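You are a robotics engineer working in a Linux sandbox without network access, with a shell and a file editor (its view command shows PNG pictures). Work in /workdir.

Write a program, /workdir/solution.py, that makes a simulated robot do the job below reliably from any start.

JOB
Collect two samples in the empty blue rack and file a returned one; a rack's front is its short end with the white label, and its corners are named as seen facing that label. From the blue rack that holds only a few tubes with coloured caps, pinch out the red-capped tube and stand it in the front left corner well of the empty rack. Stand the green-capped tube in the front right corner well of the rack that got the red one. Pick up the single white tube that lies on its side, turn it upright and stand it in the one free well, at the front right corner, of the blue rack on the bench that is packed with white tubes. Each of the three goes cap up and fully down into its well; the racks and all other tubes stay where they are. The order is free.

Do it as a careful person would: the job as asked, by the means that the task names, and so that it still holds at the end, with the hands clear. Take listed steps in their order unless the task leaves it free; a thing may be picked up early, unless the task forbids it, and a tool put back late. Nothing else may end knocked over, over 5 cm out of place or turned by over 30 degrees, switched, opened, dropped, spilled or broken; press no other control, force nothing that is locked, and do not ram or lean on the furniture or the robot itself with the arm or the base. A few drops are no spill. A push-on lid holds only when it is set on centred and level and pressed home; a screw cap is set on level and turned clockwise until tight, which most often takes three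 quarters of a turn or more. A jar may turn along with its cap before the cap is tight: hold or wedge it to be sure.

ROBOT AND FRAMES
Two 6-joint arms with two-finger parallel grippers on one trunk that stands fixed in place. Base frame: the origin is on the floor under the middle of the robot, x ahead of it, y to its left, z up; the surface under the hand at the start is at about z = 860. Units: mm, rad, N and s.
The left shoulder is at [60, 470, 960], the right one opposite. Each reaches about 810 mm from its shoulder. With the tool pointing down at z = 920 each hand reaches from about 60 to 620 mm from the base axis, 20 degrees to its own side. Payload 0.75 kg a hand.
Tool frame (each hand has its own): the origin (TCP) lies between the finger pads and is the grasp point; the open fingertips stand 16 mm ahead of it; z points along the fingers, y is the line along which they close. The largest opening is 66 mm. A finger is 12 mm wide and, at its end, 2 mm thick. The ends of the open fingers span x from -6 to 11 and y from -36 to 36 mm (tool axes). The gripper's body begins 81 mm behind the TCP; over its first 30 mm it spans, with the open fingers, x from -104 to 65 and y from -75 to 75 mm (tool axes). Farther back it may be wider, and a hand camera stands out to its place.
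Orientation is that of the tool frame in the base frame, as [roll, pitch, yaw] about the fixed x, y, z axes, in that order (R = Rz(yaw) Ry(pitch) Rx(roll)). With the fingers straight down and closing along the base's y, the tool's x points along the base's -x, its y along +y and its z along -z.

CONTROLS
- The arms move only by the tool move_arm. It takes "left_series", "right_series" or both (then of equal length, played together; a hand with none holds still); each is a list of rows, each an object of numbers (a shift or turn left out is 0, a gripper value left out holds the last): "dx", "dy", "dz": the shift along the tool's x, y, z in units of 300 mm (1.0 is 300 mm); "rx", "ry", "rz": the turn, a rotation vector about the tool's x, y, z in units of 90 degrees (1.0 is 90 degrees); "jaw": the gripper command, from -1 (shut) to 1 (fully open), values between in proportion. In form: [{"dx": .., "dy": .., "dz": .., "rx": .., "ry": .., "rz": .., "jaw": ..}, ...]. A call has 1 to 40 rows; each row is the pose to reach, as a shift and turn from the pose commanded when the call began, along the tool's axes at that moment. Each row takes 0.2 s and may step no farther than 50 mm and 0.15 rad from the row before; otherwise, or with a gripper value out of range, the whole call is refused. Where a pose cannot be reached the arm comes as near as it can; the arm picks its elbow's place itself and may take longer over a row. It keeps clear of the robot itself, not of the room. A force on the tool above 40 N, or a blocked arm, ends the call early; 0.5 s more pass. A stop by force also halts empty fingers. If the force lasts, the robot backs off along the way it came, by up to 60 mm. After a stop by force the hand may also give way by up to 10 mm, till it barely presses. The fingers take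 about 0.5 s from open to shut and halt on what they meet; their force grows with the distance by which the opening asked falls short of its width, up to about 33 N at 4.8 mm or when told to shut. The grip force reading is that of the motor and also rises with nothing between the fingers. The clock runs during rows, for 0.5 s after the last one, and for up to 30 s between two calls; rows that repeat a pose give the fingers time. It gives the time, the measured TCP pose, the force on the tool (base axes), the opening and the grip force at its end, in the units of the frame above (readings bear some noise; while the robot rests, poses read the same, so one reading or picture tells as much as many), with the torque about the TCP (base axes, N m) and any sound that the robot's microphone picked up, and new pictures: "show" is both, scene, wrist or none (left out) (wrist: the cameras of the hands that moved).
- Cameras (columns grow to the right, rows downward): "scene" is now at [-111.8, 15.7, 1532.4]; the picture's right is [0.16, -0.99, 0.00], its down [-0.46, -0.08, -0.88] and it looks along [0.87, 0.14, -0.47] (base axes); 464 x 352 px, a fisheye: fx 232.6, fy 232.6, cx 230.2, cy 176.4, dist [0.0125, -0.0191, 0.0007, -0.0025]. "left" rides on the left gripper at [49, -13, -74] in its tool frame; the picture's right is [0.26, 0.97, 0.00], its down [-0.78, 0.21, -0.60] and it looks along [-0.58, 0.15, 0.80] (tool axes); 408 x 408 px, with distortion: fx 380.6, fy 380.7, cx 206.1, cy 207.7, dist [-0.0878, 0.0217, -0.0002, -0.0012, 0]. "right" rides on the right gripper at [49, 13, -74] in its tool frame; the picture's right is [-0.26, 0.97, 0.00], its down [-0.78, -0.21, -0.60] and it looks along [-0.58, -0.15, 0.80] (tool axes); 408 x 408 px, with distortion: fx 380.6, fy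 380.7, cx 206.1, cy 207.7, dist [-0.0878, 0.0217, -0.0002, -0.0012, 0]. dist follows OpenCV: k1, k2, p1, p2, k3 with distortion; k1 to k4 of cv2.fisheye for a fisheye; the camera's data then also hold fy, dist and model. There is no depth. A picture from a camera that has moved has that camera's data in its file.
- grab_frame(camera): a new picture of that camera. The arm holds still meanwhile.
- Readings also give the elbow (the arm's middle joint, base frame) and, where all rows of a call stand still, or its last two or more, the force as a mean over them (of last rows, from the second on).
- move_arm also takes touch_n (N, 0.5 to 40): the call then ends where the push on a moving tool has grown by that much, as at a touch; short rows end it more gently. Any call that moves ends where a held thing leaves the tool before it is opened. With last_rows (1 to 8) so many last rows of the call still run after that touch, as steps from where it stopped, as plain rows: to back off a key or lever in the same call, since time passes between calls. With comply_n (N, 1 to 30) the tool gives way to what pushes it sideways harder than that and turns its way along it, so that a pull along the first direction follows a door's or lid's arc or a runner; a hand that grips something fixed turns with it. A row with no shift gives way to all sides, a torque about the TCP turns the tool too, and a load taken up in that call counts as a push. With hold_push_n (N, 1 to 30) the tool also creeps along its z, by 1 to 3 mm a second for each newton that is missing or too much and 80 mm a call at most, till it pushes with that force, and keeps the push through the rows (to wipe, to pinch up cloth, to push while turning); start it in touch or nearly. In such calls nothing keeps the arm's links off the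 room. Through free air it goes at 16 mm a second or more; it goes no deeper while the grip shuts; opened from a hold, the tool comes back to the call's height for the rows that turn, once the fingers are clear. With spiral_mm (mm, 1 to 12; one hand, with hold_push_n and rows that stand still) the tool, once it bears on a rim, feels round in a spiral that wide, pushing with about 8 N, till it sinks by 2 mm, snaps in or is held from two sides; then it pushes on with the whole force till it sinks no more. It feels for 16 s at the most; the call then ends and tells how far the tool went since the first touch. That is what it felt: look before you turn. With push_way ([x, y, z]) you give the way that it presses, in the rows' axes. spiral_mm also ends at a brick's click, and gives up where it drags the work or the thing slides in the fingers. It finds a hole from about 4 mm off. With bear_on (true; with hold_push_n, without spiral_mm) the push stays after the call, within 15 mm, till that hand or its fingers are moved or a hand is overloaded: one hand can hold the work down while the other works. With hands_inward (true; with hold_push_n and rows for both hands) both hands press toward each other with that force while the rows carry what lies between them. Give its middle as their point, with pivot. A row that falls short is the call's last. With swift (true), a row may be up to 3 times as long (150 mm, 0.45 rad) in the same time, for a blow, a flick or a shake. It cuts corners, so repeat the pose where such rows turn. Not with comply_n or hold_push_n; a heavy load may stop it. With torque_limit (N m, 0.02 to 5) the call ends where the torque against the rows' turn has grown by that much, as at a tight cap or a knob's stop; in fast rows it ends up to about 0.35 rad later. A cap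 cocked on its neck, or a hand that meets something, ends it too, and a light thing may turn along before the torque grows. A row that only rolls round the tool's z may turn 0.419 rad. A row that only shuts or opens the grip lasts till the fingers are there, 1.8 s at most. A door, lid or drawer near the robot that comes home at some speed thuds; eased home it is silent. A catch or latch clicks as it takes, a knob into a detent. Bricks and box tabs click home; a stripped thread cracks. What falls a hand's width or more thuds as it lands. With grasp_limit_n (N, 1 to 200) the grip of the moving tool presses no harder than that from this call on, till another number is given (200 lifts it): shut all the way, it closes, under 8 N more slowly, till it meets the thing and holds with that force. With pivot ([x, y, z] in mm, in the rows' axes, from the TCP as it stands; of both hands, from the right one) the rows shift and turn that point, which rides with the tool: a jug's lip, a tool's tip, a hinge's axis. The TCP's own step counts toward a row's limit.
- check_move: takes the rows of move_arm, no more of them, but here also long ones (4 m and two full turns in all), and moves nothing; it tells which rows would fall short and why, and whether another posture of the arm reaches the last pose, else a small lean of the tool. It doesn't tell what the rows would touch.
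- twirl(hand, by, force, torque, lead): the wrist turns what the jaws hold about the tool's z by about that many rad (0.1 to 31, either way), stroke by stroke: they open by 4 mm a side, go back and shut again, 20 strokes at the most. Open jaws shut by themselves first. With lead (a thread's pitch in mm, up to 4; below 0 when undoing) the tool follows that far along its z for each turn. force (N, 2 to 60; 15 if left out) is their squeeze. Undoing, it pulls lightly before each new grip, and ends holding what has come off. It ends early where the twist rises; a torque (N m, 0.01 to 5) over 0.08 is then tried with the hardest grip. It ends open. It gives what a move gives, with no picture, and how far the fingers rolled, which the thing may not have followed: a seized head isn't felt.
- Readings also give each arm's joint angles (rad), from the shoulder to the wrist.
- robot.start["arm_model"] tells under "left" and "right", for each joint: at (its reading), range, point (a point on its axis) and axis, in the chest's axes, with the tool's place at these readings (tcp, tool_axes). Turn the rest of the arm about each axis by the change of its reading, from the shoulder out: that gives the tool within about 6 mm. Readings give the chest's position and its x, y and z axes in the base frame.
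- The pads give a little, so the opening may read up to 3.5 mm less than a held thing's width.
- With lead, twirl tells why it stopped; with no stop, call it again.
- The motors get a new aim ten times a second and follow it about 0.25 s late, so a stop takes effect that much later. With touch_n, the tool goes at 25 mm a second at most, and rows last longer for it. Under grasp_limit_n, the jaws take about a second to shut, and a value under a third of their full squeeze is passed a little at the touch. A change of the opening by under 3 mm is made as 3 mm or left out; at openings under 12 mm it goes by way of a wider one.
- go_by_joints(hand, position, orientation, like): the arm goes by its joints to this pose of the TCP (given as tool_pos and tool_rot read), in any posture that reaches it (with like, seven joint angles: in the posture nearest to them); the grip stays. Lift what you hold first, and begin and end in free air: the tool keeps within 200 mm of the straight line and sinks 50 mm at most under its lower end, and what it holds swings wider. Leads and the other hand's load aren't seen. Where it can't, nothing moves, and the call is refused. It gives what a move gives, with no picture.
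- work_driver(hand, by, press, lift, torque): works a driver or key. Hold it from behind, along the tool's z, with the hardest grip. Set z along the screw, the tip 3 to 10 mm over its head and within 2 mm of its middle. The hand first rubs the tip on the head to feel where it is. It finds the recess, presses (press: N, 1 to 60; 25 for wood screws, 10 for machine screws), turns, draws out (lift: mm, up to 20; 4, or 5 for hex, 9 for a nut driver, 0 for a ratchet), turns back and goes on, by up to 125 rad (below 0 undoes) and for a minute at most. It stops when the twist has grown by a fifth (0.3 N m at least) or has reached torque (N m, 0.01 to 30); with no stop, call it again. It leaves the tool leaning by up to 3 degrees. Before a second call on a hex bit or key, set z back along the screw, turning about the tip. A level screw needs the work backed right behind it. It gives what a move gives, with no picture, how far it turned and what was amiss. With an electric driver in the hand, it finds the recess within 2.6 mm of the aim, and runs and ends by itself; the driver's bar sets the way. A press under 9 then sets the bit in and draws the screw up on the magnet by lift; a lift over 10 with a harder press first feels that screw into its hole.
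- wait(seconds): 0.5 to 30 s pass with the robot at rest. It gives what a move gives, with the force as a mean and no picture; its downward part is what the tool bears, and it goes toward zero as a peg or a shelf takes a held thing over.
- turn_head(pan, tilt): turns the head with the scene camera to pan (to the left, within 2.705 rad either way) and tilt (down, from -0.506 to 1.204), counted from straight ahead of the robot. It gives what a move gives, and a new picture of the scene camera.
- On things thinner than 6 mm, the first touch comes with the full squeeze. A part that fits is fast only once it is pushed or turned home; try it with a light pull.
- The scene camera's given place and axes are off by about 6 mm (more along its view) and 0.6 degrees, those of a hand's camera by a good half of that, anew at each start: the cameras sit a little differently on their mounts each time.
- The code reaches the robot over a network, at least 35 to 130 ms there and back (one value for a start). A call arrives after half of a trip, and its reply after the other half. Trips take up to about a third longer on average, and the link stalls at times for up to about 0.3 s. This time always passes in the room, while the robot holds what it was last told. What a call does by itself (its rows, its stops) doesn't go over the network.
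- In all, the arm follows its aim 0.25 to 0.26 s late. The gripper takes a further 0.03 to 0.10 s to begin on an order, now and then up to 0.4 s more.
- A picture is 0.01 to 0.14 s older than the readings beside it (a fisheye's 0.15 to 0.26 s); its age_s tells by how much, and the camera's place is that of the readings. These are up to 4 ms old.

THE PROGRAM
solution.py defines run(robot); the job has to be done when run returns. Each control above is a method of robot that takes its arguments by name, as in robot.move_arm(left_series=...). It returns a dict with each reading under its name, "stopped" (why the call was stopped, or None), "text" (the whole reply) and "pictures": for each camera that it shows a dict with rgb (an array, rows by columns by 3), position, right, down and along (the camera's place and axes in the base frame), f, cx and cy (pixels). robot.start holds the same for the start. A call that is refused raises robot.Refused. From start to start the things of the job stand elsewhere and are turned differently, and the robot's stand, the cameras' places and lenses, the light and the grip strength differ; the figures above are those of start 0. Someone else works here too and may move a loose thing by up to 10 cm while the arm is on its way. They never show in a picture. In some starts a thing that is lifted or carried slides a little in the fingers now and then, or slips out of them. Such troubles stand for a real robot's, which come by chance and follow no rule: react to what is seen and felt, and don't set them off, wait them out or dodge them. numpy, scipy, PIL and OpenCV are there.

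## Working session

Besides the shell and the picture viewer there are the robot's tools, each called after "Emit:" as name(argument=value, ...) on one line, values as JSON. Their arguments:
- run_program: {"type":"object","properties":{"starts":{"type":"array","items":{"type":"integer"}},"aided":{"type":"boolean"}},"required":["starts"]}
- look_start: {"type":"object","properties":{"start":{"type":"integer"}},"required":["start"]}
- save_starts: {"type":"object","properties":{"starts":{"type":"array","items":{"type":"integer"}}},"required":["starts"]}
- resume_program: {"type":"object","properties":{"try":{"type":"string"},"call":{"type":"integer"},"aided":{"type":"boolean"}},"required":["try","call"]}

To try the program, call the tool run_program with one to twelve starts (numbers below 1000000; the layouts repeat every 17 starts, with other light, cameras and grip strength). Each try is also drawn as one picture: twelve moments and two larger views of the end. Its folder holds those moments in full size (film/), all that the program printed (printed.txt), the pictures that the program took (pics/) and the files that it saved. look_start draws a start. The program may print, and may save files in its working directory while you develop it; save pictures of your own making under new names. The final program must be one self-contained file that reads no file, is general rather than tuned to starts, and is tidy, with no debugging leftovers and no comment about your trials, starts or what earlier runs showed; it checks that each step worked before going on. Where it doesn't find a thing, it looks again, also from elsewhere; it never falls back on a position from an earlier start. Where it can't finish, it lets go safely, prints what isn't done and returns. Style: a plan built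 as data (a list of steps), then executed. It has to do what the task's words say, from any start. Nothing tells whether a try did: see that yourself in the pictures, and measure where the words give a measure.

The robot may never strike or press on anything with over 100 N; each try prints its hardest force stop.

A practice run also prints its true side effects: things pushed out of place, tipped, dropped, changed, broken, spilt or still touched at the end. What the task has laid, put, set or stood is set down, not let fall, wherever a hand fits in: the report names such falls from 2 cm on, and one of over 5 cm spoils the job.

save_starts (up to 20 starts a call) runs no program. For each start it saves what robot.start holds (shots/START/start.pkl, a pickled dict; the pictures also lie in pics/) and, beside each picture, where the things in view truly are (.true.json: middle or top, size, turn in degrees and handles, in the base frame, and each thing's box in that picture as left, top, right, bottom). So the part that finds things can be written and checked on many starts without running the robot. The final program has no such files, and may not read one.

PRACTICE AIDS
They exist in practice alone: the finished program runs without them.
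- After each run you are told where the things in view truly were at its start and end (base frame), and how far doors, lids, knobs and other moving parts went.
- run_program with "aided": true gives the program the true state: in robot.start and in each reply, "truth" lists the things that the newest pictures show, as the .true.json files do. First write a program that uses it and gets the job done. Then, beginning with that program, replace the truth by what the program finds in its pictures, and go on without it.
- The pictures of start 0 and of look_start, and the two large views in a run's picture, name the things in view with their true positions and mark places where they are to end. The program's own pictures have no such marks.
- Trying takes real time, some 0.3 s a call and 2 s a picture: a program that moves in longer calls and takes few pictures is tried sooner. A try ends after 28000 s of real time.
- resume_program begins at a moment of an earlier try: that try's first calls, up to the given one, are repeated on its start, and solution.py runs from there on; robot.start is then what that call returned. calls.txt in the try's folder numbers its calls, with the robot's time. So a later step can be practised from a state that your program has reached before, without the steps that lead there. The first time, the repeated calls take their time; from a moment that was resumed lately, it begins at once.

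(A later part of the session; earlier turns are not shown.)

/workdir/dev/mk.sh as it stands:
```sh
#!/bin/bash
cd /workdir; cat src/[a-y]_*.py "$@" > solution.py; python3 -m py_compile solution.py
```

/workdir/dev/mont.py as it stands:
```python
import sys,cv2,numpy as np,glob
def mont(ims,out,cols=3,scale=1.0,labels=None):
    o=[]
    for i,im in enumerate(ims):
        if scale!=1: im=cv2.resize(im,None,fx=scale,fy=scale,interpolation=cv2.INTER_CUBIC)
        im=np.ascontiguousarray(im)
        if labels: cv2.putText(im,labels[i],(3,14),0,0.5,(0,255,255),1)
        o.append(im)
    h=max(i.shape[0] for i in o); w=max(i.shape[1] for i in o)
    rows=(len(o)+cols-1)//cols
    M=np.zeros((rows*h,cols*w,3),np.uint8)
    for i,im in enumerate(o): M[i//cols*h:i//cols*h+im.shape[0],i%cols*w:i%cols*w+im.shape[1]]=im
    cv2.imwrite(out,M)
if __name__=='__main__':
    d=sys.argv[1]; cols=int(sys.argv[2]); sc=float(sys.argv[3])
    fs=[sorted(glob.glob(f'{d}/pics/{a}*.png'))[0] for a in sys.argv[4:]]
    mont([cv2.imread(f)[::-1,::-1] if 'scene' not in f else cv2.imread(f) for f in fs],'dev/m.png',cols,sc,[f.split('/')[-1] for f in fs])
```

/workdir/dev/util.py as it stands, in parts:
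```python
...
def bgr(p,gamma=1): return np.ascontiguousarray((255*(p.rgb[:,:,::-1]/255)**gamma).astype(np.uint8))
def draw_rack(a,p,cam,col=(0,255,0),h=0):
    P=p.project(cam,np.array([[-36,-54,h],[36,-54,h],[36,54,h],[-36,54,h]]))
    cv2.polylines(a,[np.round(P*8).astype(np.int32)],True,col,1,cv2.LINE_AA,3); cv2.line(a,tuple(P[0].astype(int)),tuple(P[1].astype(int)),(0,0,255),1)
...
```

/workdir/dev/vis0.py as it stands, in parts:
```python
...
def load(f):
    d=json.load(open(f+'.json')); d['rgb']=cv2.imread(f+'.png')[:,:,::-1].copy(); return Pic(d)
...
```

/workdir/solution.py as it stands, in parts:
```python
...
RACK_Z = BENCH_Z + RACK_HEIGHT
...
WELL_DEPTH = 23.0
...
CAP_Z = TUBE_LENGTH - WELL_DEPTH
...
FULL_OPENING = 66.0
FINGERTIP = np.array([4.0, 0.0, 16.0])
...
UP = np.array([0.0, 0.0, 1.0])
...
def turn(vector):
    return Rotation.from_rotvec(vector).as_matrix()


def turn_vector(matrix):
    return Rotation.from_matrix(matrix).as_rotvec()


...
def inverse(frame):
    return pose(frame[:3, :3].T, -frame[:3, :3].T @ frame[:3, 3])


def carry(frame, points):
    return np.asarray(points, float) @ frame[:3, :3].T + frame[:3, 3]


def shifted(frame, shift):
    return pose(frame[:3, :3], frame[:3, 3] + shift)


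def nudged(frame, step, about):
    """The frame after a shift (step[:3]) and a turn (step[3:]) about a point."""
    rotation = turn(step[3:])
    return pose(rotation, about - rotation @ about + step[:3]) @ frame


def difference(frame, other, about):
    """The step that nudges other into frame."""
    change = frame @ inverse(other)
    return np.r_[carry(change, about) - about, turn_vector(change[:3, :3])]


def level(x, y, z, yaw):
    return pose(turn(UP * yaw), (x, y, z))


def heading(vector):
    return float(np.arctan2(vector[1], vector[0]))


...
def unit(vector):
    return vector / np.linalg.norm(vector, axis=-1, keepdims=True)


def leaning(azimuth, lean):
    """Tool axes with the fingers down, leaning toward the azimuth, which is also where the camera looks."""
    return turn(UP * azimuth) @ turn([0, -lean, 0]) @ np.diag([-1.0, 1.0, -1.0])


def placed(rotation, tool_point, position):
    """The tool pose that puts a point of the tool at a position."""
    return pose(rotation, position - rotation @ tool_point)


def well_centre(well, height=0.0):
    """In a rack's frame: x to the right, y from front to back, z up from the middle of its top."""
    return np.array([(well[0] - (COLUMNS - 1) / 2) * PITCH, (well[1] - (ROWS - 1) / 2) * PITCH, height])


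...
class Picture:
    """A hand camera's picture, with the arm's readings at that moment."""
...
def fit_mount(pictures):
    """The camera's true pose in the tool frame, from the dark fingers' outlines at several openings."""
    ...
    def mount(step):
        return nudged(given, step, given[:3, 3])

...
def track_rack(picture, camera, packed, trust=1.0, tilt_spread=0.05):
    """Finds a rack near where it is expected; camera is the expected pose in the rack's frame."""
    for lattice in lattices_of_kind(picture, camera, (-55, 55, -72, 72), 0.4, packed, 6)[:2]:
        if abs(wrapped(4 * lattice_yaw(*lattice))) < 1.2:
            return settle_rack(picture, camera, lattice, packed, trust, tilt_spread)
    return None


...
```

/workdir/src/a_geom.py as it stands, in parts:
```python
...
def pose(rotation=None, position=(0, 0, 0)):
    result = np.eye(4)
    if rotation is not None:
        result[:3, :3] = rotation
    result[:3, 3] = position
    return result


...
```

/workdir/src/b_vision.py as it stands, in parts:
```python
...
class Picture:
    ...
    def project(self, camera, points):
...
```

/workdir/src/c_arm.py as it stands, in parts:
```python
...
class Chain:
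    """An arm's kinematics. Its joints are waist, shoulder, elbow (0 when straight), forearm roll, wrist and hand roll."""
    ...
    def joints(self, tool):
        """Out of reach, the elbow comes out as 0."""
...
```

```bash
cd /workdir; cat > dev/t11.py <<'E'
exec(open('/workdir/dev/util.py').read())
for s in (0,2,3,5):
  L=pickle.load(open(f'runs/009_start{s}/log.pkl','rb')); st=pickle.load(open(f'shots/{s}/start.pkl','rb'))
  for side in('left','right'):
    K=Chain(st,side); rows=[]; prev=None
    for l in L:
        if l['side']!=side: continue
        r=l['reply']; q=K.joints(pose(Rotation.from_euler('xyz',r[side+'_tool_rot']).as_matrix(),r[side+'_tool_pos'])); qc=K.joints(pose(l['cmd'][1],l['cmd'][0]))
        if prev is not None and l['tag']=='v': rows.append((q-prev,q-qc,q))
        prev=q
    d,e,q=map(np.array,zip(*rows))
    print(s,side)
    for j in range(6):
        print('  j',j,'+',np.sort((e[d[:,j]>0.01,j]*1e3).round().astype(int)),'-',np.sort((e[d[:,j]<-0.01,j]*1e3).round().astype(int)))
E
python3 dev/t11.py
```

```text
0 left
  j 0 + [-5 -4 -3 -3] - [-1 -1  1  4]
  j 1 + [-12 -12 -10  -8  -8] - [-4 29 30]
  j 2 + [-8 -5  9 12] - [ 4  5  9 12]
  j 3 + [-1  5] - [-2  0  0  3  4  6]
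  j 4 + [-8 -4 -2 -2  0] - [-2  2  9]
  j 5 + [-11 -11  -7  -6  -3] - [-3  6 10]
0 right
  j 0 + [-7 -5 -2 -2 -2 -1  0  1] - [0 5 6]
  j 1 + [-16 -16 -14  -9  -9  -6] - [-13  14  18  20  28  32]
  j 2 + [-12 -11  -4   8  10] - [-1  2  3  6  9 14 16]
  j 3 + [-11  -9  -6   3   7] - [-4  1  1  2  6  6]
  j 4 + [-8 -6 -3  0  3  4] - [-5 -3 -2  1  4  7]
  j 5 + [-11  -9  -6  -3  -1] - [-1  4  7  8  9 10 10]
2 left
  j 0 + [-5 -4 -4 -3 -3 -3 -2] - [0 1 2 3 4 4 4 4 8]
  j 1 + [-13 -13 -12 -12 -11 -11 -10  -8] - [-7 26 26 26 27 31 32]
  j 2 + [-13  -4  -3  -2  -1   9  10] - [ 7  9 12 12 13 14 17 20]
  j 3 + [-7 -3 -2 -1  0  0  3] - [ 3  3  4  5  7  7  8  8 12]
  j 4 + [-10  -9  -9  -6  -6  -5  -5  -4   0   1] - [-5 -1  1  6 11 14]
  j 5 + [-9 -9 -9 -7 -7 -7 -6 -6] - [ 3  4  5  8  9 10 11 13]
2 right
  j 0 + [-8 -7 -5 -5 -4 -3 -3 -2 -2 -1] - [1 3 3 3]
  j 1 + [-16 -10 -10  -8  -7  -4  -4  24] - [18 19 20 28 31 34 36]
  j 2 + [-15 -12 -12 -10  -9  -6  13] - [-10  -8  -2   3   4   8   8   9  10  12]
  j 3 + [-5 -2  0  0  2  4  4  4  8 10] - [1 2 5 5 6 6 8]
  j 4 + [-4 -3  0  0  0  2  6  8 13] - [-8  5  7  7 12 12 15 17]
  j 5 + [-12  -8  -7  -6  -5  -4  -4  -4] - [-3  1  3  4  4  4  6  7  8  8]
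3 left
  j 0 + [-5 -5 -2 -2] - [0 2 2]
  j 1 + [-15 -13 -12 -12 -10] - [-12  30  33]
  j 2 + [-12 -12  12  15] - [ 3  7 10 10]
  j 3 + [0 1 4] - [1 3 5 7 8]
  j 4 + [-7 -6 -5 -4  1] - [-11   9  12]
  j 5 + [-8 -7 -7 -6 -4] - [4 5 7]
3 right
  j 0 + [-8 -6 -3 -3 -3 -3] - [-2  1  3  6]
  j 1 + [-14 -14 -12 -10  -4   9] - [11 19 27 28 33]
  j 2 + [-19 -11 -10  -9  -9  -7] - [ 0  0  7 14 16 18]
  j 3 + [-4 -3  4  4  5 11] - [-1  1  6 11]
  j 4 + [-11  -9  -8  -2   6] - [ 3  3  7  7  9 12 15]
  j 5 + [-9 -8 -7 -6 -5 -3] - [-6 -1  2  6  6  8]
5 left
  j 0 + [-6 -4 -4 -1  0  0  2] - [2 3 3 4 4 4 5 6 8]
  j 1 + [-16 -15 -14 -12 -12 -11 -10  -9] - [-7 16 22 33 34 35]
  j 2 + [-11  -8  -7  -2   4  12  13] - [ 2  8  8 12 13 17 18 21]
  j 3 + [-13  -9  -9  -8  -7  -6   1] - [-4 -3 -3 -1  0  0  0  5  6]
  j 4 + [-9 -9 -8 -7 -6 -3 -1 -1  0  5] - [-5 -5 -4  9  9 10]
  j 5 + [-8 -8 -6 -5 -3 -3 -2 -2] - [-2 -1  2  4  7  7  8 14]
5 right
  j 0 + [-8 -6 -6 -5 -5 -5 -5 -4 -4 -2 -2] - [2 2 3 4]
  j 1 + [-14 -12 -10  -9  -7  -6  -4  20] - [10 18 20 33 34 35 37]
  j 2 + [-19 -17 -13  -7  -7   0  10] - [-3 -2  1  7  8  9  9 11 11 14]
  j 3 + [-5 -4  0  1  1  3  4  6  8 11] - [2 3 6 6 7 8 9]
  j 4 + [-6 -5 -5 -5 -4  0  0  1  5] - [-7 -3  3  5  6 12 14 17]
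  j 5 + [-10  -9  -9  -8  -7  -3  -3  -2] - [-2 -1  0  3  4  4  5  6  7  8]
```

```bash
cd /workdir; cat > dev/t12.py <<'E'
exec(open('/workdir/dev/util.py').read())
st=pickle.load(open(f'shots/0/start.pkl','rb'))
for run in ('005','006'):
    L=pickle.load(open(f'runs/{run}_start0/log.pkl','rb')); K=Chain(st,'left'); q0=None; print(run)
    for l in L[:70 if run=='005' else 45]:
        r=l['reply']; side='left'
        q=K.joints(pose(Rotation.from_euler('xyz',r[side+'_tool_rot']).as_matrix(),r[side+'_tool_pos'])); qc=K.joints(pose(l['cmd'][1],l['cmd'][0]))
        if q0 is None: q0=qc
        print(l['tag'],((qc-q0)*1e3).round().astype(int)[[1,2,4,5]],((q-q0)*1e3).round().astype(int)[[1,2,4,5]],np.array(r['left_wrist_force']).round().astype(int),end=' | ' if len(l['tag']) else '')
        print()
E
python3 dev/t12.py | awk 'NR%2==1' | cut -c1-100
```

```text
005
still [0 0 0 0] [-5  3  8  1] [-13  18  -3] | 
still [0 0 0 0] [-5  3  6  0] [-7 10  1] | 
still [0 0 0 0] [-4  2  6  0] [-7  9  1] | 
j4 0 [0 0 0 0] [-4  1  7  0] [-6  7  0] | 
j4 2 [0 0 2 0] [-3 -1  8  2] [-14  20  -5] | 
j4 4 [0 0 4 0] [-3 -1  5  3] [-4  8 -1] | 
j4 6 [0 0 6 0] [-3  0  5  2] [-1  2  2] | 
j4 8 [0 0 8 0] [-1 -2  7  2] [ 6 -8  6] | 
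j4 10 [ 0  0 10  0] [-3  2 12  0] [-12  17  -6] | 
j4 12 [ 0  0 12  0] [-3 -1 15  3] [-4  6  0] | 
j4 14 [ 0  0 14  0] [-2 -1 15  3] [0 1 3] | 
j4 16 [ 0  0 16  0] [-2  0 14  2] [0 2 2] | 
j4 18 [ 0  0 18  0] [-3  4 11  2] [ 6 -9  6] | 
j4 20 [ 0  0 20  0] [-1 -4 28  1] [-1  2  2] | 
j4 22 [ 0  0 22  0] [-1 -4 28  1] [-1  2  3] | 
j4 24 [ 0  0 24  0] [-1 -4 28  0] [-6 10 -2] | 
j4 26 [ 0  0 26  0] [ 0 -5 28  1] [-6  8 -2] | 
j4 28 [ 0  0 28  0] [ 1 -5 29  1] [ 5 -6  5] | 
j4 30 [ 0  0 30  0] [ 1  2 25  0] [-2  4 -1] | 
j4 28 [ 0  0 28  0] [ 2  0 30  1] [-12  17  -6] | 
j4 26 [ 0  0 26  0] [ 1  1 28  0] [-10  15  -6] | 
j4 24 [ 0  0 24  0] [ 2 -1 29  1] [-10  13  -4] | 
j4 22 [ 0  0 22  0] [ 2 -4 31  0] [-14  18  -6] | 
j4 20 [ 0  0 20  0] [ 2 -7 32  0] [-13  19  -6] | 
j4 18 [ 0  0 18  0] [ 3 -8 30  2] [-6  7  0] | 
j4 16 [ 0  0 16  0] [ 3 -8 28  2] [-13  17  -3] | 
j4 14 [ 0  0 14  0] [ 2 -7 17  0] [0 0 2] | 
j4 12 [ 0  0 12  0] [ 2 -7 17  0] [-7  9 -2] | 
j4 10 [ 0  0 10  0] [ 3 -9 18  0] [-4  6  0] | 
j4 8 [0 0 8 0] [  4 -12  21   0] [-11  15  -4] | 
j4 6 [0 0 6 0] [ 3 -8 12  2] [ 4 -8  5] | 
j4 4 [0 0 4 0] [  5 -11  15   2] [-4  6 -1] | 
j4 2 [0 0 2 0] [ 4 -9 12  2] [-5  6 -1] | 
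j4 0 [0 0 0 0] [  5 -10   3   2] [-1  2  1] | 
rad 1 [ 1 -2  1  0] [  5 -10   5   2] [-8 11 -3] | 
first [0 0 0 0] [-8  8  9 -5] [-14  19  -4] | 
still [0 0 0 0] [ 5  4  3 -1] [-2  3  2] | 
j4 2 [0 0 2 0] [4 7 1 1] [-2  5  3] | 
j4 6 [0 0 6 0] [ 8  8  5 -1] [-2  4  2] | 
j4 10 [ 0  0 10  0] [9 7 7 0] [-3  7  0] | 
j4 14 [ 0  0 14  0] [ 9  9 10  0] [-8 11 -2] | 
j4 18 [ 0  0 18  0] [10  6 13 -1] [-2  4  0] | 
j4 22 [ 0  0 22  0] [11  4 21 -2] [-5  6 -1] | 
j4 26 [ 0  0 26  0] [10  9 19  1] [-7 10 -1] | 
j4 30 [ 0  0 30  0] [11  7 31  0] [-11  14  -4] | 
j4 26 [ 0  0 26  0] [11  6 32  0] [-13  18  -5] | 
j4 22 [ 0  0 22  0] [12  4 26 -2] [ 2 -4  4] | 
j4 18 [ 0  0 18  0] [11  6 22  0] [-7  9 -1] | 
j4 14 [ 0  0 14  0] [14  4 13  0] [ 7 -8  6] | 
j4 10 [ 0  0 10  0] [14  6 14  0] [-8 11 -3] | 
j4 6 [0 0 6 0] [12  6  7  0] [ 3 -4  4] | 
j4 2 [0 0 2 0] [12  7  7  0] [-3  3  1] | 
j5 0 [0 0 0 0] [13  5  8  0] [-13  16  -4] | 
j5 8 [ 0  0  0 -8] [13  5  1 -7] [ 4 -5  5] | 
j5 16 [  0   0   0 -16] [ 15   3   3 -12] [ 2 -3  4] | 
j5 24 [  0   0   0 -24] [ 14   4   2 -21] [-8 12 -2] | 
```

```bash
cd /workdir
cat >> src/c_arm.py <<'E'


class Arm:
    """One arm. Poses given to it and taken from it are true poses, as far as its reading errors are known."""

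    LEAST_LAG = np.array([[-3, -9, -8, -4, -5, -6], [3, 22, 9, 5, 6, 6]]) / 1000

    def __init__(self, robot, side):
        self.robot, self.side, self.chain = robot, side, Chain(robot.start, side)
        self.errors = np.zeros(12)
        self.lag = self.LEAST_LAG.copy()
        self.read(robot.start)
        self.command = self.reading
        self.mount = Picture(robot.start["pictures"][side], self.reading, self.joints, self.opening).given_mount

    def read(self, reply):
        axes = Rotation.from_euler("xyz", reply[f"{self.side}_tool_rot"]).as_matrix()
        self.reading = pose(axes, reply[f"{self.side}_tool_pos"])
        self.joints = self.chain.joints(self.reading)
        self.opening = reply[f"{self.side}_width"]

    def tool(self, joints=None, errors=None):
        joints = self.joints if joints is None else joints
        errors = self.errors if errors is None else errors
        return nudged(self.chain.tool(joints + errors[:6]), errors[6:], self.chain.shoulder)

    def joints_for(self, tool):
        return self.chain.joints(inverse(nudged(np.eye(4), self.errors[6:], self.chain.shoulder)) @ tool) - self.errors[:6]

    def camera(self, picture):
        return self.tool(picture.joints) @ self.mount

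    def picture(self):
        reply = self.robot.grab_frame(camera=self.side)
        self.read(reply)
        return Picture(reply["pictures"][self.side], self.reading, self.joints, self.opening)

    def play(self, commands, opening=None, **options):
        """Commands these poses one after the other and tells whether the arm got through them."""
        for first in range(0, len(commands), 40):
            rows = []
            for command in commands[first:first + 40]:
                step = inverse(self.command) @ command
                values = np.r_[step[:3, 3] / 300, turn_vector(step[:3, :3]) / (np.pi / 2)].tolist()
                rows.append(dict(zip(("dx", "dy", "dz", "rx", "ry", "rz"), values)))
                if opening is not None:
                    rows[-1]["jaw"] = float(2 * opening / FULL_OPENING - 1)
            reply = self.robot.move_arm(**{f"{self.side}_series": rows}, **options)
            self.read(reply)
            self.command = command
            self.last = reply
            if reply["stopped"]:
                self.command = self.reading
                return False
        return True

    def set_opening(self, opening, **options):
        return self.play([self.command] * 3, opening, **options)

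    def sweep(self, tool, opening=None, pace=1.0):
        """Goes to a pose with all joints turning evenly and the height changing evenly, allowing for friction."""
        start, goal = self.chain.joints(self.command), self.joints_for(tool)
        goal = goal - np.where(goal > self.joints, *self.LEAST_LAG)
        end = self.chain.tool(goal)
        parts = np.linspace(0, 1, 9)[:, None]
        path = [self.chain.tool(joints) for joints in start + parts * (goal - start)]
        steps = np.array([difference(b, a, a[:3, 3]) for a, b in zip(path, path[1:])])
        count = 8 / pace * max(np.linalg.norm(steps[:, :3], axis=1).max() / 30, np.linalg.norm(steps[:, 3:], axis=1).max() / 0.11)
        commands = []
        for part in np.linspace(0, 1, int(count) + 3)[1:]:
            eased = part + 0.25 * np.sin(np.pi * part) * part * 4 / np.pi / 1.0 * 0.785
            command = self.chain.tool(start + eased * (goal - start))
            command[2, 3] = self.command[2, 3] + eased * (end[2, 3] - self.command[2, 3])
            commands.append(command)
        self.lag = self.LEAST_LAG.copy()
        return self.play(commands, opening)

    def shift(self, shift, stride=10.0, **options):
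        """Shifts the command without turning it, and learns how far each joint lags."""
        before = self.joints
        parts = np.linspace(0, 1, int(np.linalg.norm(shift) / stride) + 2)[1:]
        arrived = self.play([shifted(self.command, part * shift) for part in parts], **options)
        lag, moved = self.joints - self.chain.joints(self.command), self.joints - before
        self.lag = np.array([np.where(moved > 0.002, lag, np.minimum(self.lag[0], lag)),
                             np.where(moved < -0.002, lag, np.maximum(self.lag[1], lag))])
        return arrived

    def creep(self, point, goal, weights=(1, 1, 0.3)):
        """A short step that brings a point of the tool to the goal. Each joint sticks until its command is far enough ahead."""
        def miss(shift):
            aim = self.chain.joints(shifted(self.command, shift))
            return goal - carry(self.tool(np.clip(self.joints, aim + self.lag[0], aim + self.lag[1])), point)

        plain = goal - carry(self.tool(), point)
        shift, tried = plain, []
        for _ in range(30):
            error = miss(shift)
            tried.append((np.linalg.norm(np.r_[error * weights, 0.04 * (shift - plain)]), *shift))
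            shift = shift + 0.6 * error * weights
        return self.shift(np.array(min(tried)[1:]), stride=4.0)
E
cat > src/d_world.py <<'E'
# ---------------------------------------------------------------- what is known about the arms and the racks

@dataclass(eq=False)
class Rack:
    packed: bool
    slot: slice


class Map:
    """A Kalman filter over both arms' reading errors and the racks' places, fed with the sightings of racks."""

    ARM_SPREAD = np.array([0.015, 0.015, 0.02, 0.04, 0.035, 0.03, 3, 3, 2, 0.006, 0.006, 0.006])
    RACK_SPREAD = np.array([100, 100, 1.0])
    SIGHTING_SPREAD = np.array([0.4, 0.4, 0.5, 0.004, 0.004, 0.002])

    def __init__(self, arms):
        self.slots = {arm: slice(12 * k, 12 * k + 12) for k, arm in enumerate(arms)}
        self.state = np.zeros(12 * len(arms))
        self.covariance = np.diag(np.tile(self.ARM_SPREAD, len(arms)) ** 2)
        self.racks = []

    def frame(self, rack, state=None):
        x, y, yaw = (self.state if state is None else state)[rack.slot]
        return level(x, y, RACK_Z, yaw)

    def add(self, packed, frame):
        rack = Rack(packed, slice(len(self.state), len(self.state) + 3))
        self.state, self.covariance = np.pad(self.state, (0, 3)), np.pad(self.covariance, (0, 3))
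        self.racks.append(rack)
        self.relocate(rack, frame)
        return rack

    def relocate(self, rack, frame):
        self.state[rack.slot] = *frame[:2, 3], heading(frame[:, 0])
        self.covariance[rack.slot], self.covariance[:, rack.slot] = 0, 0
        self.covariance[rack.slot, rack.slot] = np.diag(self.RACK_SPREAD ** 2)

    def compare(self, arm, rack, sighting, state):
        """How far a sighting is from what this state predicts, how that depends on the state, and the sighting's noise."""
        def gap(state):
            frame = self.frame(rack, state)
            predicted = arm.tool(sighting.picture.joints, state[self.slots[arm]]) @ arm.mount
            return difference(frame @ sighting.camera, predicted, frame[:3, 3])

        here, slope = gap(state), np.zeros((6, len(state)))
        for k in np.r_[self.slots[arm], rack.slot]:
            slope[:, k] = (here - gap(state + 1e-5 * (np.arange(len(state)) == k))) / 1e-5
        roughness = max(1.0, np.linalg.norm(sighting.camera[:3, 3]) / 220) ** 2 * max(1.0, 60 / sighting.marks)
        return here, slope, np.diag((roughness * self.SIGHTING_SPREAD) ** 2)

    def surprise(self, arm, rack, sighting):
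        """In standard deviations."""
        gap, slope, noise = self.compare(arm, rack, sighting, self.state)
        return float(np.sqrt(gap @ np.linalg.solve(slope @ self.covariance @ slope.T + noise, gap)))

    def learn(self, arm, rack, sighting):
        state = self.state
        for _ in range(2):
            gap, slope, noise = self.compare(arm, rack, sighting, state)
            gain = self.covariance @ slope.T @ np.linalg.inv(slope @ self.covariance @ slope.T + noise)
            state = self.state + gain @ (gap + slope @ (state - self.state))
        self.state, self.covariance = state, self.covariance - gain @ slope @ self.covariance
        for each, slot in self.slots.items():
            each.errors = state[slot]
E
python3 - <<'E'
import numpy as np
p=np.linspace(0,1,11); print(np.round(p+0.25*np.sin(np.pi*p)*p,3), np.round(np.diff(p+0.25*np.sin(np.pi*p)*p)*10,2))
E
sed -i 's| \* part \* 4 / np.pi / 1.0 \* 0.785| * part|' src/c_arm.py
cat > dev/x.py <<'E'


import pickle
np.set_printoptions(suppress=True,precision=2,linewidth=200)
PICS=[]
def keep(arm,tag,**kw):
    p=arm.picture(); PICS.append(dict(tag=tag,side=arm.side,pic=p.__dict__,mount=arm.mount,tool=arm.tool(),**kw)); return p
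def save(): pickle.dump(PICS,open('pics.pkl','wb'))
def truth(rep,name):
    for t in rep.get('truth',[]):
        if t['name']==name: return t
def true_frames(rep):
    a1=truth(rep,'empty rack well a1'); y=np.radians(a1['yaw'])
    e=np.array(a1['top'][:2])+31.5*np.array([np.cos(y),np.sin(y)])+49.5*np.array([-np.sin(y),np.cos(y)])
    f=np.array(truth(rep,'full rack well h1')['top'][:2])+[49.5,31.5]
    return dict(empty=level(*e,885,y),packed=level(*f,885,-np.pi/2),source=level(*(f+[150,170]),885,-np.pi/2))
def view_pose(arm,target,az,lean,dist):
    gaze=unit(np.array([-0.42,0.08*(1 if arm.side=='left' else -1),0.9]))
    return placed(leaning(az,lean),arm.mount[:3,3]+gaze*dist,target)
def radial(arm,p): return heading(p-arm.chain.shoulder)
def setup(robot):
    L,R=Arm(robot,'left'),Arm(robot,'right'); M=Map([L,R]); T=true_frames(robot.start)
    racks={n:M.add(n=='packed',T[n]) for n in T}
    home={L:pose(leaning(-0.44,0.2),[430,280,1000]),R:pose(leaning(0.35,0.2),[480,-330,1000])}
    for a in (L,R):
        a.sweep(home[a]); ps=[]
        for o in (53,33,13): a.set_opening(o); ps.append(a.picture())
        a.mount,q=fit_mount(ps); a.set_opening(66)
    def look(a,n,tag='v'):
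        p=keep(a,tag); g=track_rack(p,inverse(M.frame(racks[n]))@a.camera(p),n=='packed')
        if g is None: print(tag,a.side,n,'not seen'); return None
        seen=a.camera(p)@inverse(g.camera); s=M.surprise(a,racks[n],g)
        d=difference(seen,M.frame(racks[n]),seen[:3,3])
        print(tag,a.side,n,'marks',g.marks,'margin %.1f surprise %.1f'%(g.margin,s),d[:3],d[3:]*1e3)
        PICS[-1]['cam']=g.camera
        if g.marks>=30 and s<6: M.learn(a,racks[n],g)
        return a.camera(p)@inverse(g.camera)
    for a,names in ((R,('packed','empty')),(L,('empty','source'))):
        for n in names:
            c=T[n][:3,3]
            for da in (0.0,0.7*(1 if a is L else -1)):
                a.sweep(view_pose(a,c,radial(a,c)+da,0.25 if n=='source' else 0.1,200)); look(a,n)
        if a is R: a.sweep(home[a])
    return L,R,M,racks,look,home
def descend(a,point,goal,heights,tag):
    out=[]
    for h in heights:
        a.creep(point,goal+UP*h); out.append((carry(a.tool(),point)-goal-UP*h).round(1).tolist())
    print(tag,out,'F',a.last[a.side+'_wrist_force'],'lag',((a.joints-a.chain.joints(a.command))*1e3).round())
E
cat > dev/e7.py <<'E'
def run(robot):
    L,R,M,racks,look,home=setup(robot); a=L
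    def cycle(n0,w0,n1,w1,off,lean,spot=False):
        top=carry(M.frame(racks[n0]),well_centre(w0,CAP_Z)); Rm=leaning(radial(a,top),lean)
        a.sweep(placed(Rm,FINGERTIP,top+UP*40),opening=22); a.shift(-UP*25)
        F=look(a,n0,'pre'); top=carry(F,well_centre(w0,CAP_Z))
        descend(a,FINGERTIP,top,(10,6,3,-1,-5,-9),'pick')
        keep(a,'open')
        foot=carry(inverse(a.tool()),carry(F,well_centre(w0,-WELL_DEPTH))); axis=a.tool()[2,:3]
        a.set_opening(0); print('grip',a.opening,a.last['left_gripper_force'],'foot',foot,'moved',carry(a.tool(),foot)-carry(F,well_centre(w0,-WELL_DEPTH)))
        keep(a,'shut',foot=foot,axis=axis)
        descend(a,foot,carry(F,well_centre(w0,0)),(-15,-7,3),'lift'); a.shift(UP*35)
        keep(a,'up',foot=foot,axis=axis)
        g=carry(M.frame(racks[n1]),well_centre(w1)); Rm=turn(UP*(radial(a,g)-radial(a,top)))@a.tool()[:3,:3]
        Rm=turn(np.cross(Rm@axis,UP))@Rm
        a.sweep(placed(Rm,foot,g+UP*40)); a.shift(-UP*27)
        if spot:
            R.sweep(view_pose(R,g,radial(R,g),0.35,300)); look(R,n1,'spot')
        F=look(a,n1,'hover'); PICS[-1].update(foot=foot,axis=axis)
        F=M.frame(racks[n1]) if F is None else F
        g=carry(F,well_centre(w1)+off)
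        descend(a,foot,g,(9,5,2),'place'); keep(a,'rim',foot=foot,axis=axis)
        descend(a,foot,g,(-1,-4,-8),'place'); keep(a,'in',foot=foot,axis=axis)
        if spot: keep(R,'spot in')
        descend(a,foot,g,(-14,-20),'place')
        a.set_opening(20); keep(a,'let go'); a.shift(UP*45); look(a,n1,'after')
        print('TRUTH',truth(robot.grab_frame(camera='left'),'red capped tube'),g)
        if spot: R.sweep(home[R])
    try:
        cycle('source',(0,0),'empty',(0,0),[0,0,0],0.4,True)
        cycle('empty',(0,0),'empty',(2,2),[1,0,0],0.15)
        cycle('empty',(2,2),'empty',(4,4),[0,1.7,0],0.15)
        cycle('empty',(4,4),'empty',(5,6),[-2.5,0,0],0.15)
    finally: save()
E
dev/mk.sh dev/x.py dev/e7.py
```

```text
[0.    0.108 0.229 0.361 0.495 0.625 0.743 0.842 0.918 0.97  1.   ] [1.08 1.22 1.31 1.34 1.3  1.18 0.99 0.76 0.52 0.3 ]
```

Emit:
run_program(starts=[2], aided=true)

```text
start 2: the program crashed; ended at 4 s after 3 calls; force stops 0; side effects: none; picture: runs/010_start2/film.png
truly, at the start (base frame, mm): empty rack well a1 top [396.0, 6.0, 862.0], turned 113.0 degrees; green capped tube middle [470.0, -31.0, 881.0], turned -90.0 degrees; empty rack well h1 top [371.0, 63.0, 862.0], turned 113.0 degrees; stray tube middle [360.0, 179.0, 864.0], turned -90.0 degrees; full rack well h1 top [320.0, -201.0, 862.0], turned -90.0 degrees; sample tube middle [321.0, -139.0, 883.0], turned 135.0 degrees; sample tube middle [321.0, -148.0, 883.0], turned 90.0 degrees; sample tube middle [330.0, -138.0, 883.0], turned 180.0 degrees; sample tube middle [320.0, -157.0, 883.0], turned 0.0 degrees; sample tube middle [329.0, -148.0, 883.0], turned 45.0 degrees; sample tube middle [338.0, -138.0, 883.0], turned -90.0 degrees; sample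 tube middle [321.0, -166.0, 883.0], turned 135.0 degrees; sample tube middle [329.0, -157.0, 883.0], turned 45.0 degrees; sample tube middle [338.0, -147.0, 883.0], turned -45.0 degrees; sample tube middle [330.0, -166.0, 883.0], turned 135.0 degrees; sample tube middle [320.0, -175.0, 883.0], turned 0.0 degrees
truly, at the end (base frame, mm): empty rack well a1 top [396.0, 6.0, 862.0], turned 113.0 degrees; green capped tube middle [470.0, -31.0, 881.0], turned -90.0 degrees; empty rack well h1 top [371.0, 63.0, 862.0], turned 113.0 degrees; full rack well h1 top [320.0, -201.0, 862.0], turned -90.0 degrees; clear key middle [551.0, 215.0, 881.0], slid to -0.0 (shut 0.0, open 2.0); tube reader middle [600.0, 240.0, 891.0], turned -90.0 degrees; sample tube middle [321.0, -139.0, 883.0], turned 135.0 degrees; sample tube middle [321.0, -148.0, 883.0], turned 90.0 degrees; sample tube middle [330.0, -138.0, 883.0], turned 180.0 degrees; sample tube middle [320.0, -157.0, 883.0], turned 0.0 degrees; sample tube middle [329.0, -148.0, 883.0], turned 45.0 degrees; sample tube middle [338.0, -138.0, 883.0], turned -90.0 degrees; sample tube middle [321.0, -166.0, 883.0], turned 135.0 degrees; sample tube middle [329.0, -157.0, 883.0], turned 45.0 degrees; sample tube middle [338.0, -147.0, 883.0], turned -45.0 degrees; sample tube middle [330.0, -166.0, 883.0], turned 135.0 degrees
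truly, parts that move: scan key slides from 0 (shut) to 2 (open) mm: -0 at the start, -0 to -0 on the way, -0 at the end; clear key slides from 0 (shut) to 2 (open) mm: -0 at the start, -0 to -0 on the way, -0 at the end
Traceback (most recent call last):
  File "solution.py", line 693, in run
    L,R,M,racks,look,home=setup(robot); a=L
                          ~~~~~^^^^^^^
  File "solution.py", line 669, in setup
    for o in (53,33,13): a.set_opening(o); ps.append(a.picture())
                                                     ~~~~~~~~~^^
  File "solution.py", line 513, in picture
    self.read(reply)
    ~~~~~~~~~^^^^^^^
  File "solution.py", line 495, in read
    axes = Rotation.from_euler("xyz", reply[f"{self.side}_tool_rot"]).as_matrix()
                                      ~~~~~^^^^^^^^^^^^^^^^^^^^^^^^^
KeyError: 'left_tool_rot'
```

```bash
cd /workdir; python3 - <<'E'
s=open('src/c_arm.py').read()
s=s.replace('''        reply = self.robot.grab_frame(camera=self.side)
        self.read(reply)
        return Picture(reply["pictures"][self.side], self.reading, self.joints, self.opening)''','''        self.play([self.command], show="wrist")
        return Picture(self.last["pictures"][self.side], self.reading, self.joints, self.opening)''')
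open('src/c_arm.py','w').write(s)
s=open('dev/e7.py').read()
s=s.replace("truth(robot.grab_frame(camera='left'),'red capped tube')","truth(a.last,'red capped tube')")
open('dev/e7.py','w').write(s)
E
dev/mk.sh dev/x.py dev/e7.py
```

```text
(no output)
```

Emit:
run_program(starts=[2], aided=true)

```text
start 2: the program crashed; ended at 102 s after 74 calls; force stops 0; side effects: none; picture: runs/011_start2/film.png
truly, at the start (base frame, mm): empty rack well a1 top [396.0, 6.0, 862.0], turned 113.0 degrees; green capped tube middle [470.0, -31.0, 881.0], turned -90.0 degrees; empty rack well h1 top [371.0, 63.0, 862.0], turned 113.0 degrees; stray tube middle [360.0, 179.0, 864.0], turned -90.0 degrees; full rack well h1 top [320.0, -201.0, 862.0], turned -90.0 degrees; sample tube middle [321.0, -139.0, 883.0], turned 135.0 degrees; sample tube middle [321.0, -148.0, 883.0], turned 90.0 degrees; sample tube middle [330.0, -138.0, 883.0], turned 180.0 degrees; sample tube middle [320.0, -157.0, 883.0], turned 0.0 degrees; sample tube middle [329.0, -148.0, 883.0], turned 45.0 degrees; sample tube middle [338.0, -138.0, 883.0], turned -90.0 degrees; sample tube middle [321.0, -166.0, 883.0], turned 135.0 degrees; sample tube middle [329.0, -157.0, 883.0], turned 45.0 degrees; sample tube middle [338.0, -147.0, 883.0], turned -45.0 degrees; sample tube middle [330.0, -166.0, 883.0], turned 135.0 degrees; sample tube middle [320.0, -175.0, 883.0], turned 0.0 degrees
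truly, at the end (base frame, mm): red capped tube middle [395.0, 9.0, 881.0], turned -103.0 degrees; empty rack well a1 top [395.0, 9.0, 862.0], turned 115.0 degrees; green capped tube middle [470.0, -31.0, 881.0], turned -90.0 degrees; empty rack well h1 top [368.0, 66.0, 862.0], turned 115.0 degrees; full rack well h1 top [320.0, -201.0, 862.0], turned -90.0 degrees; tube cap middle [395.0, 9.0, 902.0], turned -103.0 degrees; tube cap middle [470.0, -31.0, 902.0], turned -90.0 degrees; empty tube rack middle [337.0, 17.0, 872.0], turned 115.0 degrees; orange capped tube middle [515.0, 32.0, 881.0], turned -90.0 degrees; order rack middle [519.0, 1.0, 872.0], turned -90.0 degrees; full rack middle [370.0, -170.0, 872.0], turned -90.0 degrees; tube reader middle [600.0, 240.0, 891.0], turned -90.0 degrees; rack cover middle [730.0, -170.0, 871.0], turned -90.0 degrees; frost brush middle [800.0, -340.0, 877.0], turned -10.0 degrees; covers drawer middle [365.0, 300.0, 696.0], slid to 0.0 (shut 0.0, open 380.0); picker guard middle [498.0, -700.0, 1128.0], slid to 0.0 (shut 0.0, open 300.0)
truly, parts that move: scan key slides from 0 (shut) to 2 (open) mm: -0 at the start, -0 to -0 on the way, -0 at the end; clear key slides from 0 (shut) to 2 (open) mm: -0 at the start, -0 to -0 on the way, -0 at the end; scanner hood turns from 0 (shut) to 100 (open) degrees: -0 at the start, -0 to -0 on the way, -0 at the end; covers drawer slides from 0 (shut) to 380 (open) mm: 0 at the start, 0 to 0 on the way, 0 at the end; picker guard slides from 0 (shut) to 300 (open) mm: 0 at the start, 0 to 0 on the way, 0 at the end
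 0.31] [ 19.59  41.17 -16.76]
v right packed marks 95 margin 14.9 surprise 1.3 [ 0.17  0.92 -0.43] [1.38 0.89 1.05]
v right empty marks 77 margin 13.3 surprise 0.6 [ 7.92 -8.84 -0.75] [ -0.68   0.39 -15.99]
v right empty marks 77 margin 15.8 surprise 0.9 [0.25 0.39 0.23] [-0.68 -1.77  1.16]
v left empty marks 77 margin 13.7 surprise 1.8 [-8.35 14.35  1.88] [10.12 18.73 59.  ]
v left empty marks 77 margin 13.7 surprise 1.8 [-0.85 -0.37  0.05] [-1.93  4.82 -0.45]
v left source marks 72 margin 8.3 surprise 1.1 [ 0.3  -4.37 -1.55] [ 1.82 -0.42  1.02]
v left source marks 69 margin 9.7 surprise 1.2 [-0.49  0.22  0.41] [-2.14  1.04  1.61]
pre left source marks 44 margin 3.3 surprise 1.0 [-0.18  0.2  -0.7 ] [-0.29  1.24 -1.4 ]
pick [[0.2, 0.6, 0.3], [0.4, -0.7, 1.8], [0.4, 0.9, -0.8], [0.3, -0.0, -0.1], [-0.6, -0.1, -0.1], [-0.4, 0.4, -0.9]] F [4.3, -5.0, 5.8] lag [-3. -5. -8.  1.  9. -1.]
grip 7.0 22.0 foot [16.4  -0.08 45.27] moved [ 0.78 -0.69 -0.85]
lift [[0.4, 0.7, -0.5], [-0.3, 0.9, -2.6], [0.5, -0.9, 2.3]] F [-8.5, 10.2, -7.0] lag [ 5. 16. 10. -4. -6.  8.]
spot right empty marks 77 margin 15.1 surprise 1.1 [-0.3  -0.05 -0.79] [2.49 1.93 1.5 ]
hover left empty not seen
place [[0.0, 1.1, -0.5], [0.8, -0.3, -0.8], [-0.1, 0.1, 0.6]] F [3.6, -4.2, 6.1] lag [ 3. -8. -9.  5.  9.  2.]
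place [[0.3, -0.1, 0.2], [1.3, -1.7, 2.4], [1.7, -3.0, 6.4]] F [12.0, -13.5, 14.7] lag [  4. -16. -18.   7.  -1.   3.]
place [[-2.7, 3.0, -5.8], [-0.3, 1.3, -2.5]] F [-12.7, 16.3, -1.7] lag [-3. -8.  9. 10. -1. -5.]
after left empty not seen
TRUTH {'name': 'red capped tube', 'centre': [395.0, 9.0, 881.0], 'size': [8.0, 8.0, 38.0], 'yaw': -103.0, 'tilt': 0, 'foot_top_z': [862.0, 900.0]} [396.08   3.94 885.  ]
pre left empty not seen
Traceback (most recent call last):
  File "solution.py", line 721, in run
    cycle('empty',(0,0),'empty',(2,2),[1,0,0],0.15)
    ~~~~~^^^^^^^^^^^^^^^^^^^^^^^^^^^^^^^^^^^^^^^^^^
  File "solution.py", line 696, in cycle
    F=look(a,n0,'pre'); top=carry(F,well_centre(w0,CAP_Z))
                            ~~~~~^^^^^^^^^^^^^^^^^^^^^^^^^
  File "solution.py", line 60, in carry
    return np.asarray(points, float) @ frame[:3, :3].T + frame[:3, 3]
                                       ~~~~~^^^^^^^^
TypeError: 'NoneType' object is not subscriptable
```

```bash
cd /workdir; cat > dev/pk.py <<'E'
exec(open('/workdir/dev/util.py').read())
def load(run):
    L=pickle.load(open(f'/workdir/runs/{run}/pics.pkl','rb'))
    for l in L:
        p=Picture.__new__(Picture); p.__dict__.update(l['pic']); l['p']=p
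    return L
def dot(a,p,cam,P,col=(0,255,0),r=2):
    for q in p.project(cam,np.atleast_2d(P)): cv2.circle(a,tuple(np.round(q*8).astype(int)),r*8,col,1,cv2.LINE_AA,3)
if __name__=='__main__' and len(sys.argv)>1:
    L=load(sys.argv[1]); cols=int(sys.argv[2]); sc=float(sys.argv[3]); ims=[];lab=[]
    idx=eval('np.r_['+sys.argv[4]+']') if len(sys.argv)>4 else range(len(L))
    for i in idx:
        l=L[i]; a=bgr(l['p'],0.8)
        if 'foot' in l: dot(a,l['p'],l['mount'],[l['foot'],l['foot']+42*l['axis']])
        if 'cam' in l: draw_rack(a,l['p'],l['cam'])
        ims.append(a[::-1,::-1]); lab.append(f"{i} {l['tag']}")
    mont(ims,'/workdir/dev/m.png',cols,sc,lab)
E
python3 dev/pk.py 011_start2 4 1.0 8:20
```

```text
(no output)
```

View /workdir/dev/m.png

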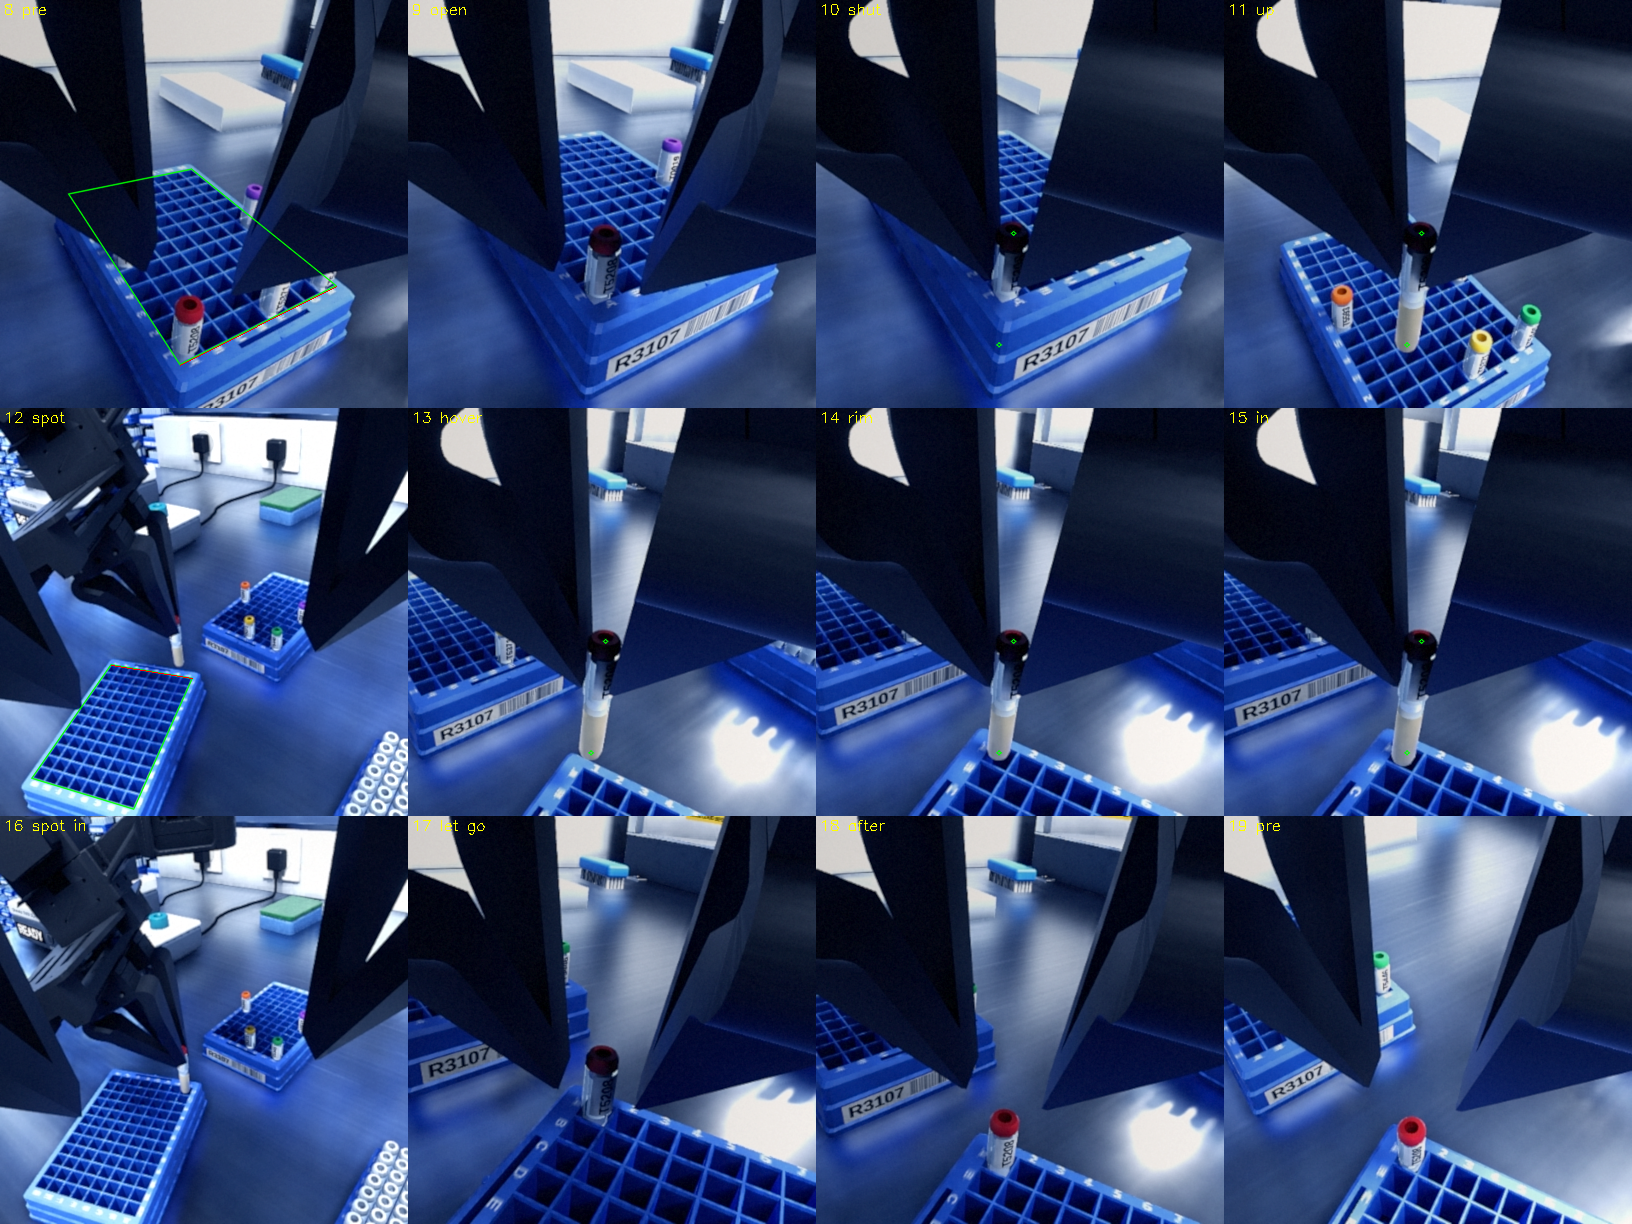

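```bash
cd /workdir; cat > dev/t13.py <<'E'
exec(open('/workdir/dev/pk.py').read().split("if __name__")[0])
L=load('011_start2'); ims=[]
for i in (11,13,14,15):
    a=bgr(L[i]['p'],0.7)[::-1,::-1]; ims.append(a[205:400,130:250])
for i in (12,16):
    a=bgr(L[i]['p'],0.9)[::-1,::-1]; ims.append(cv2.resize(a[200:297,150:210],None,fx=2,fy=2,interpolation=cv2.INTER_CUBIC))
mont(ims,'dev/m.png',6,2.4)
E
python3 dev/t13.py
```

```text
(no output)
```

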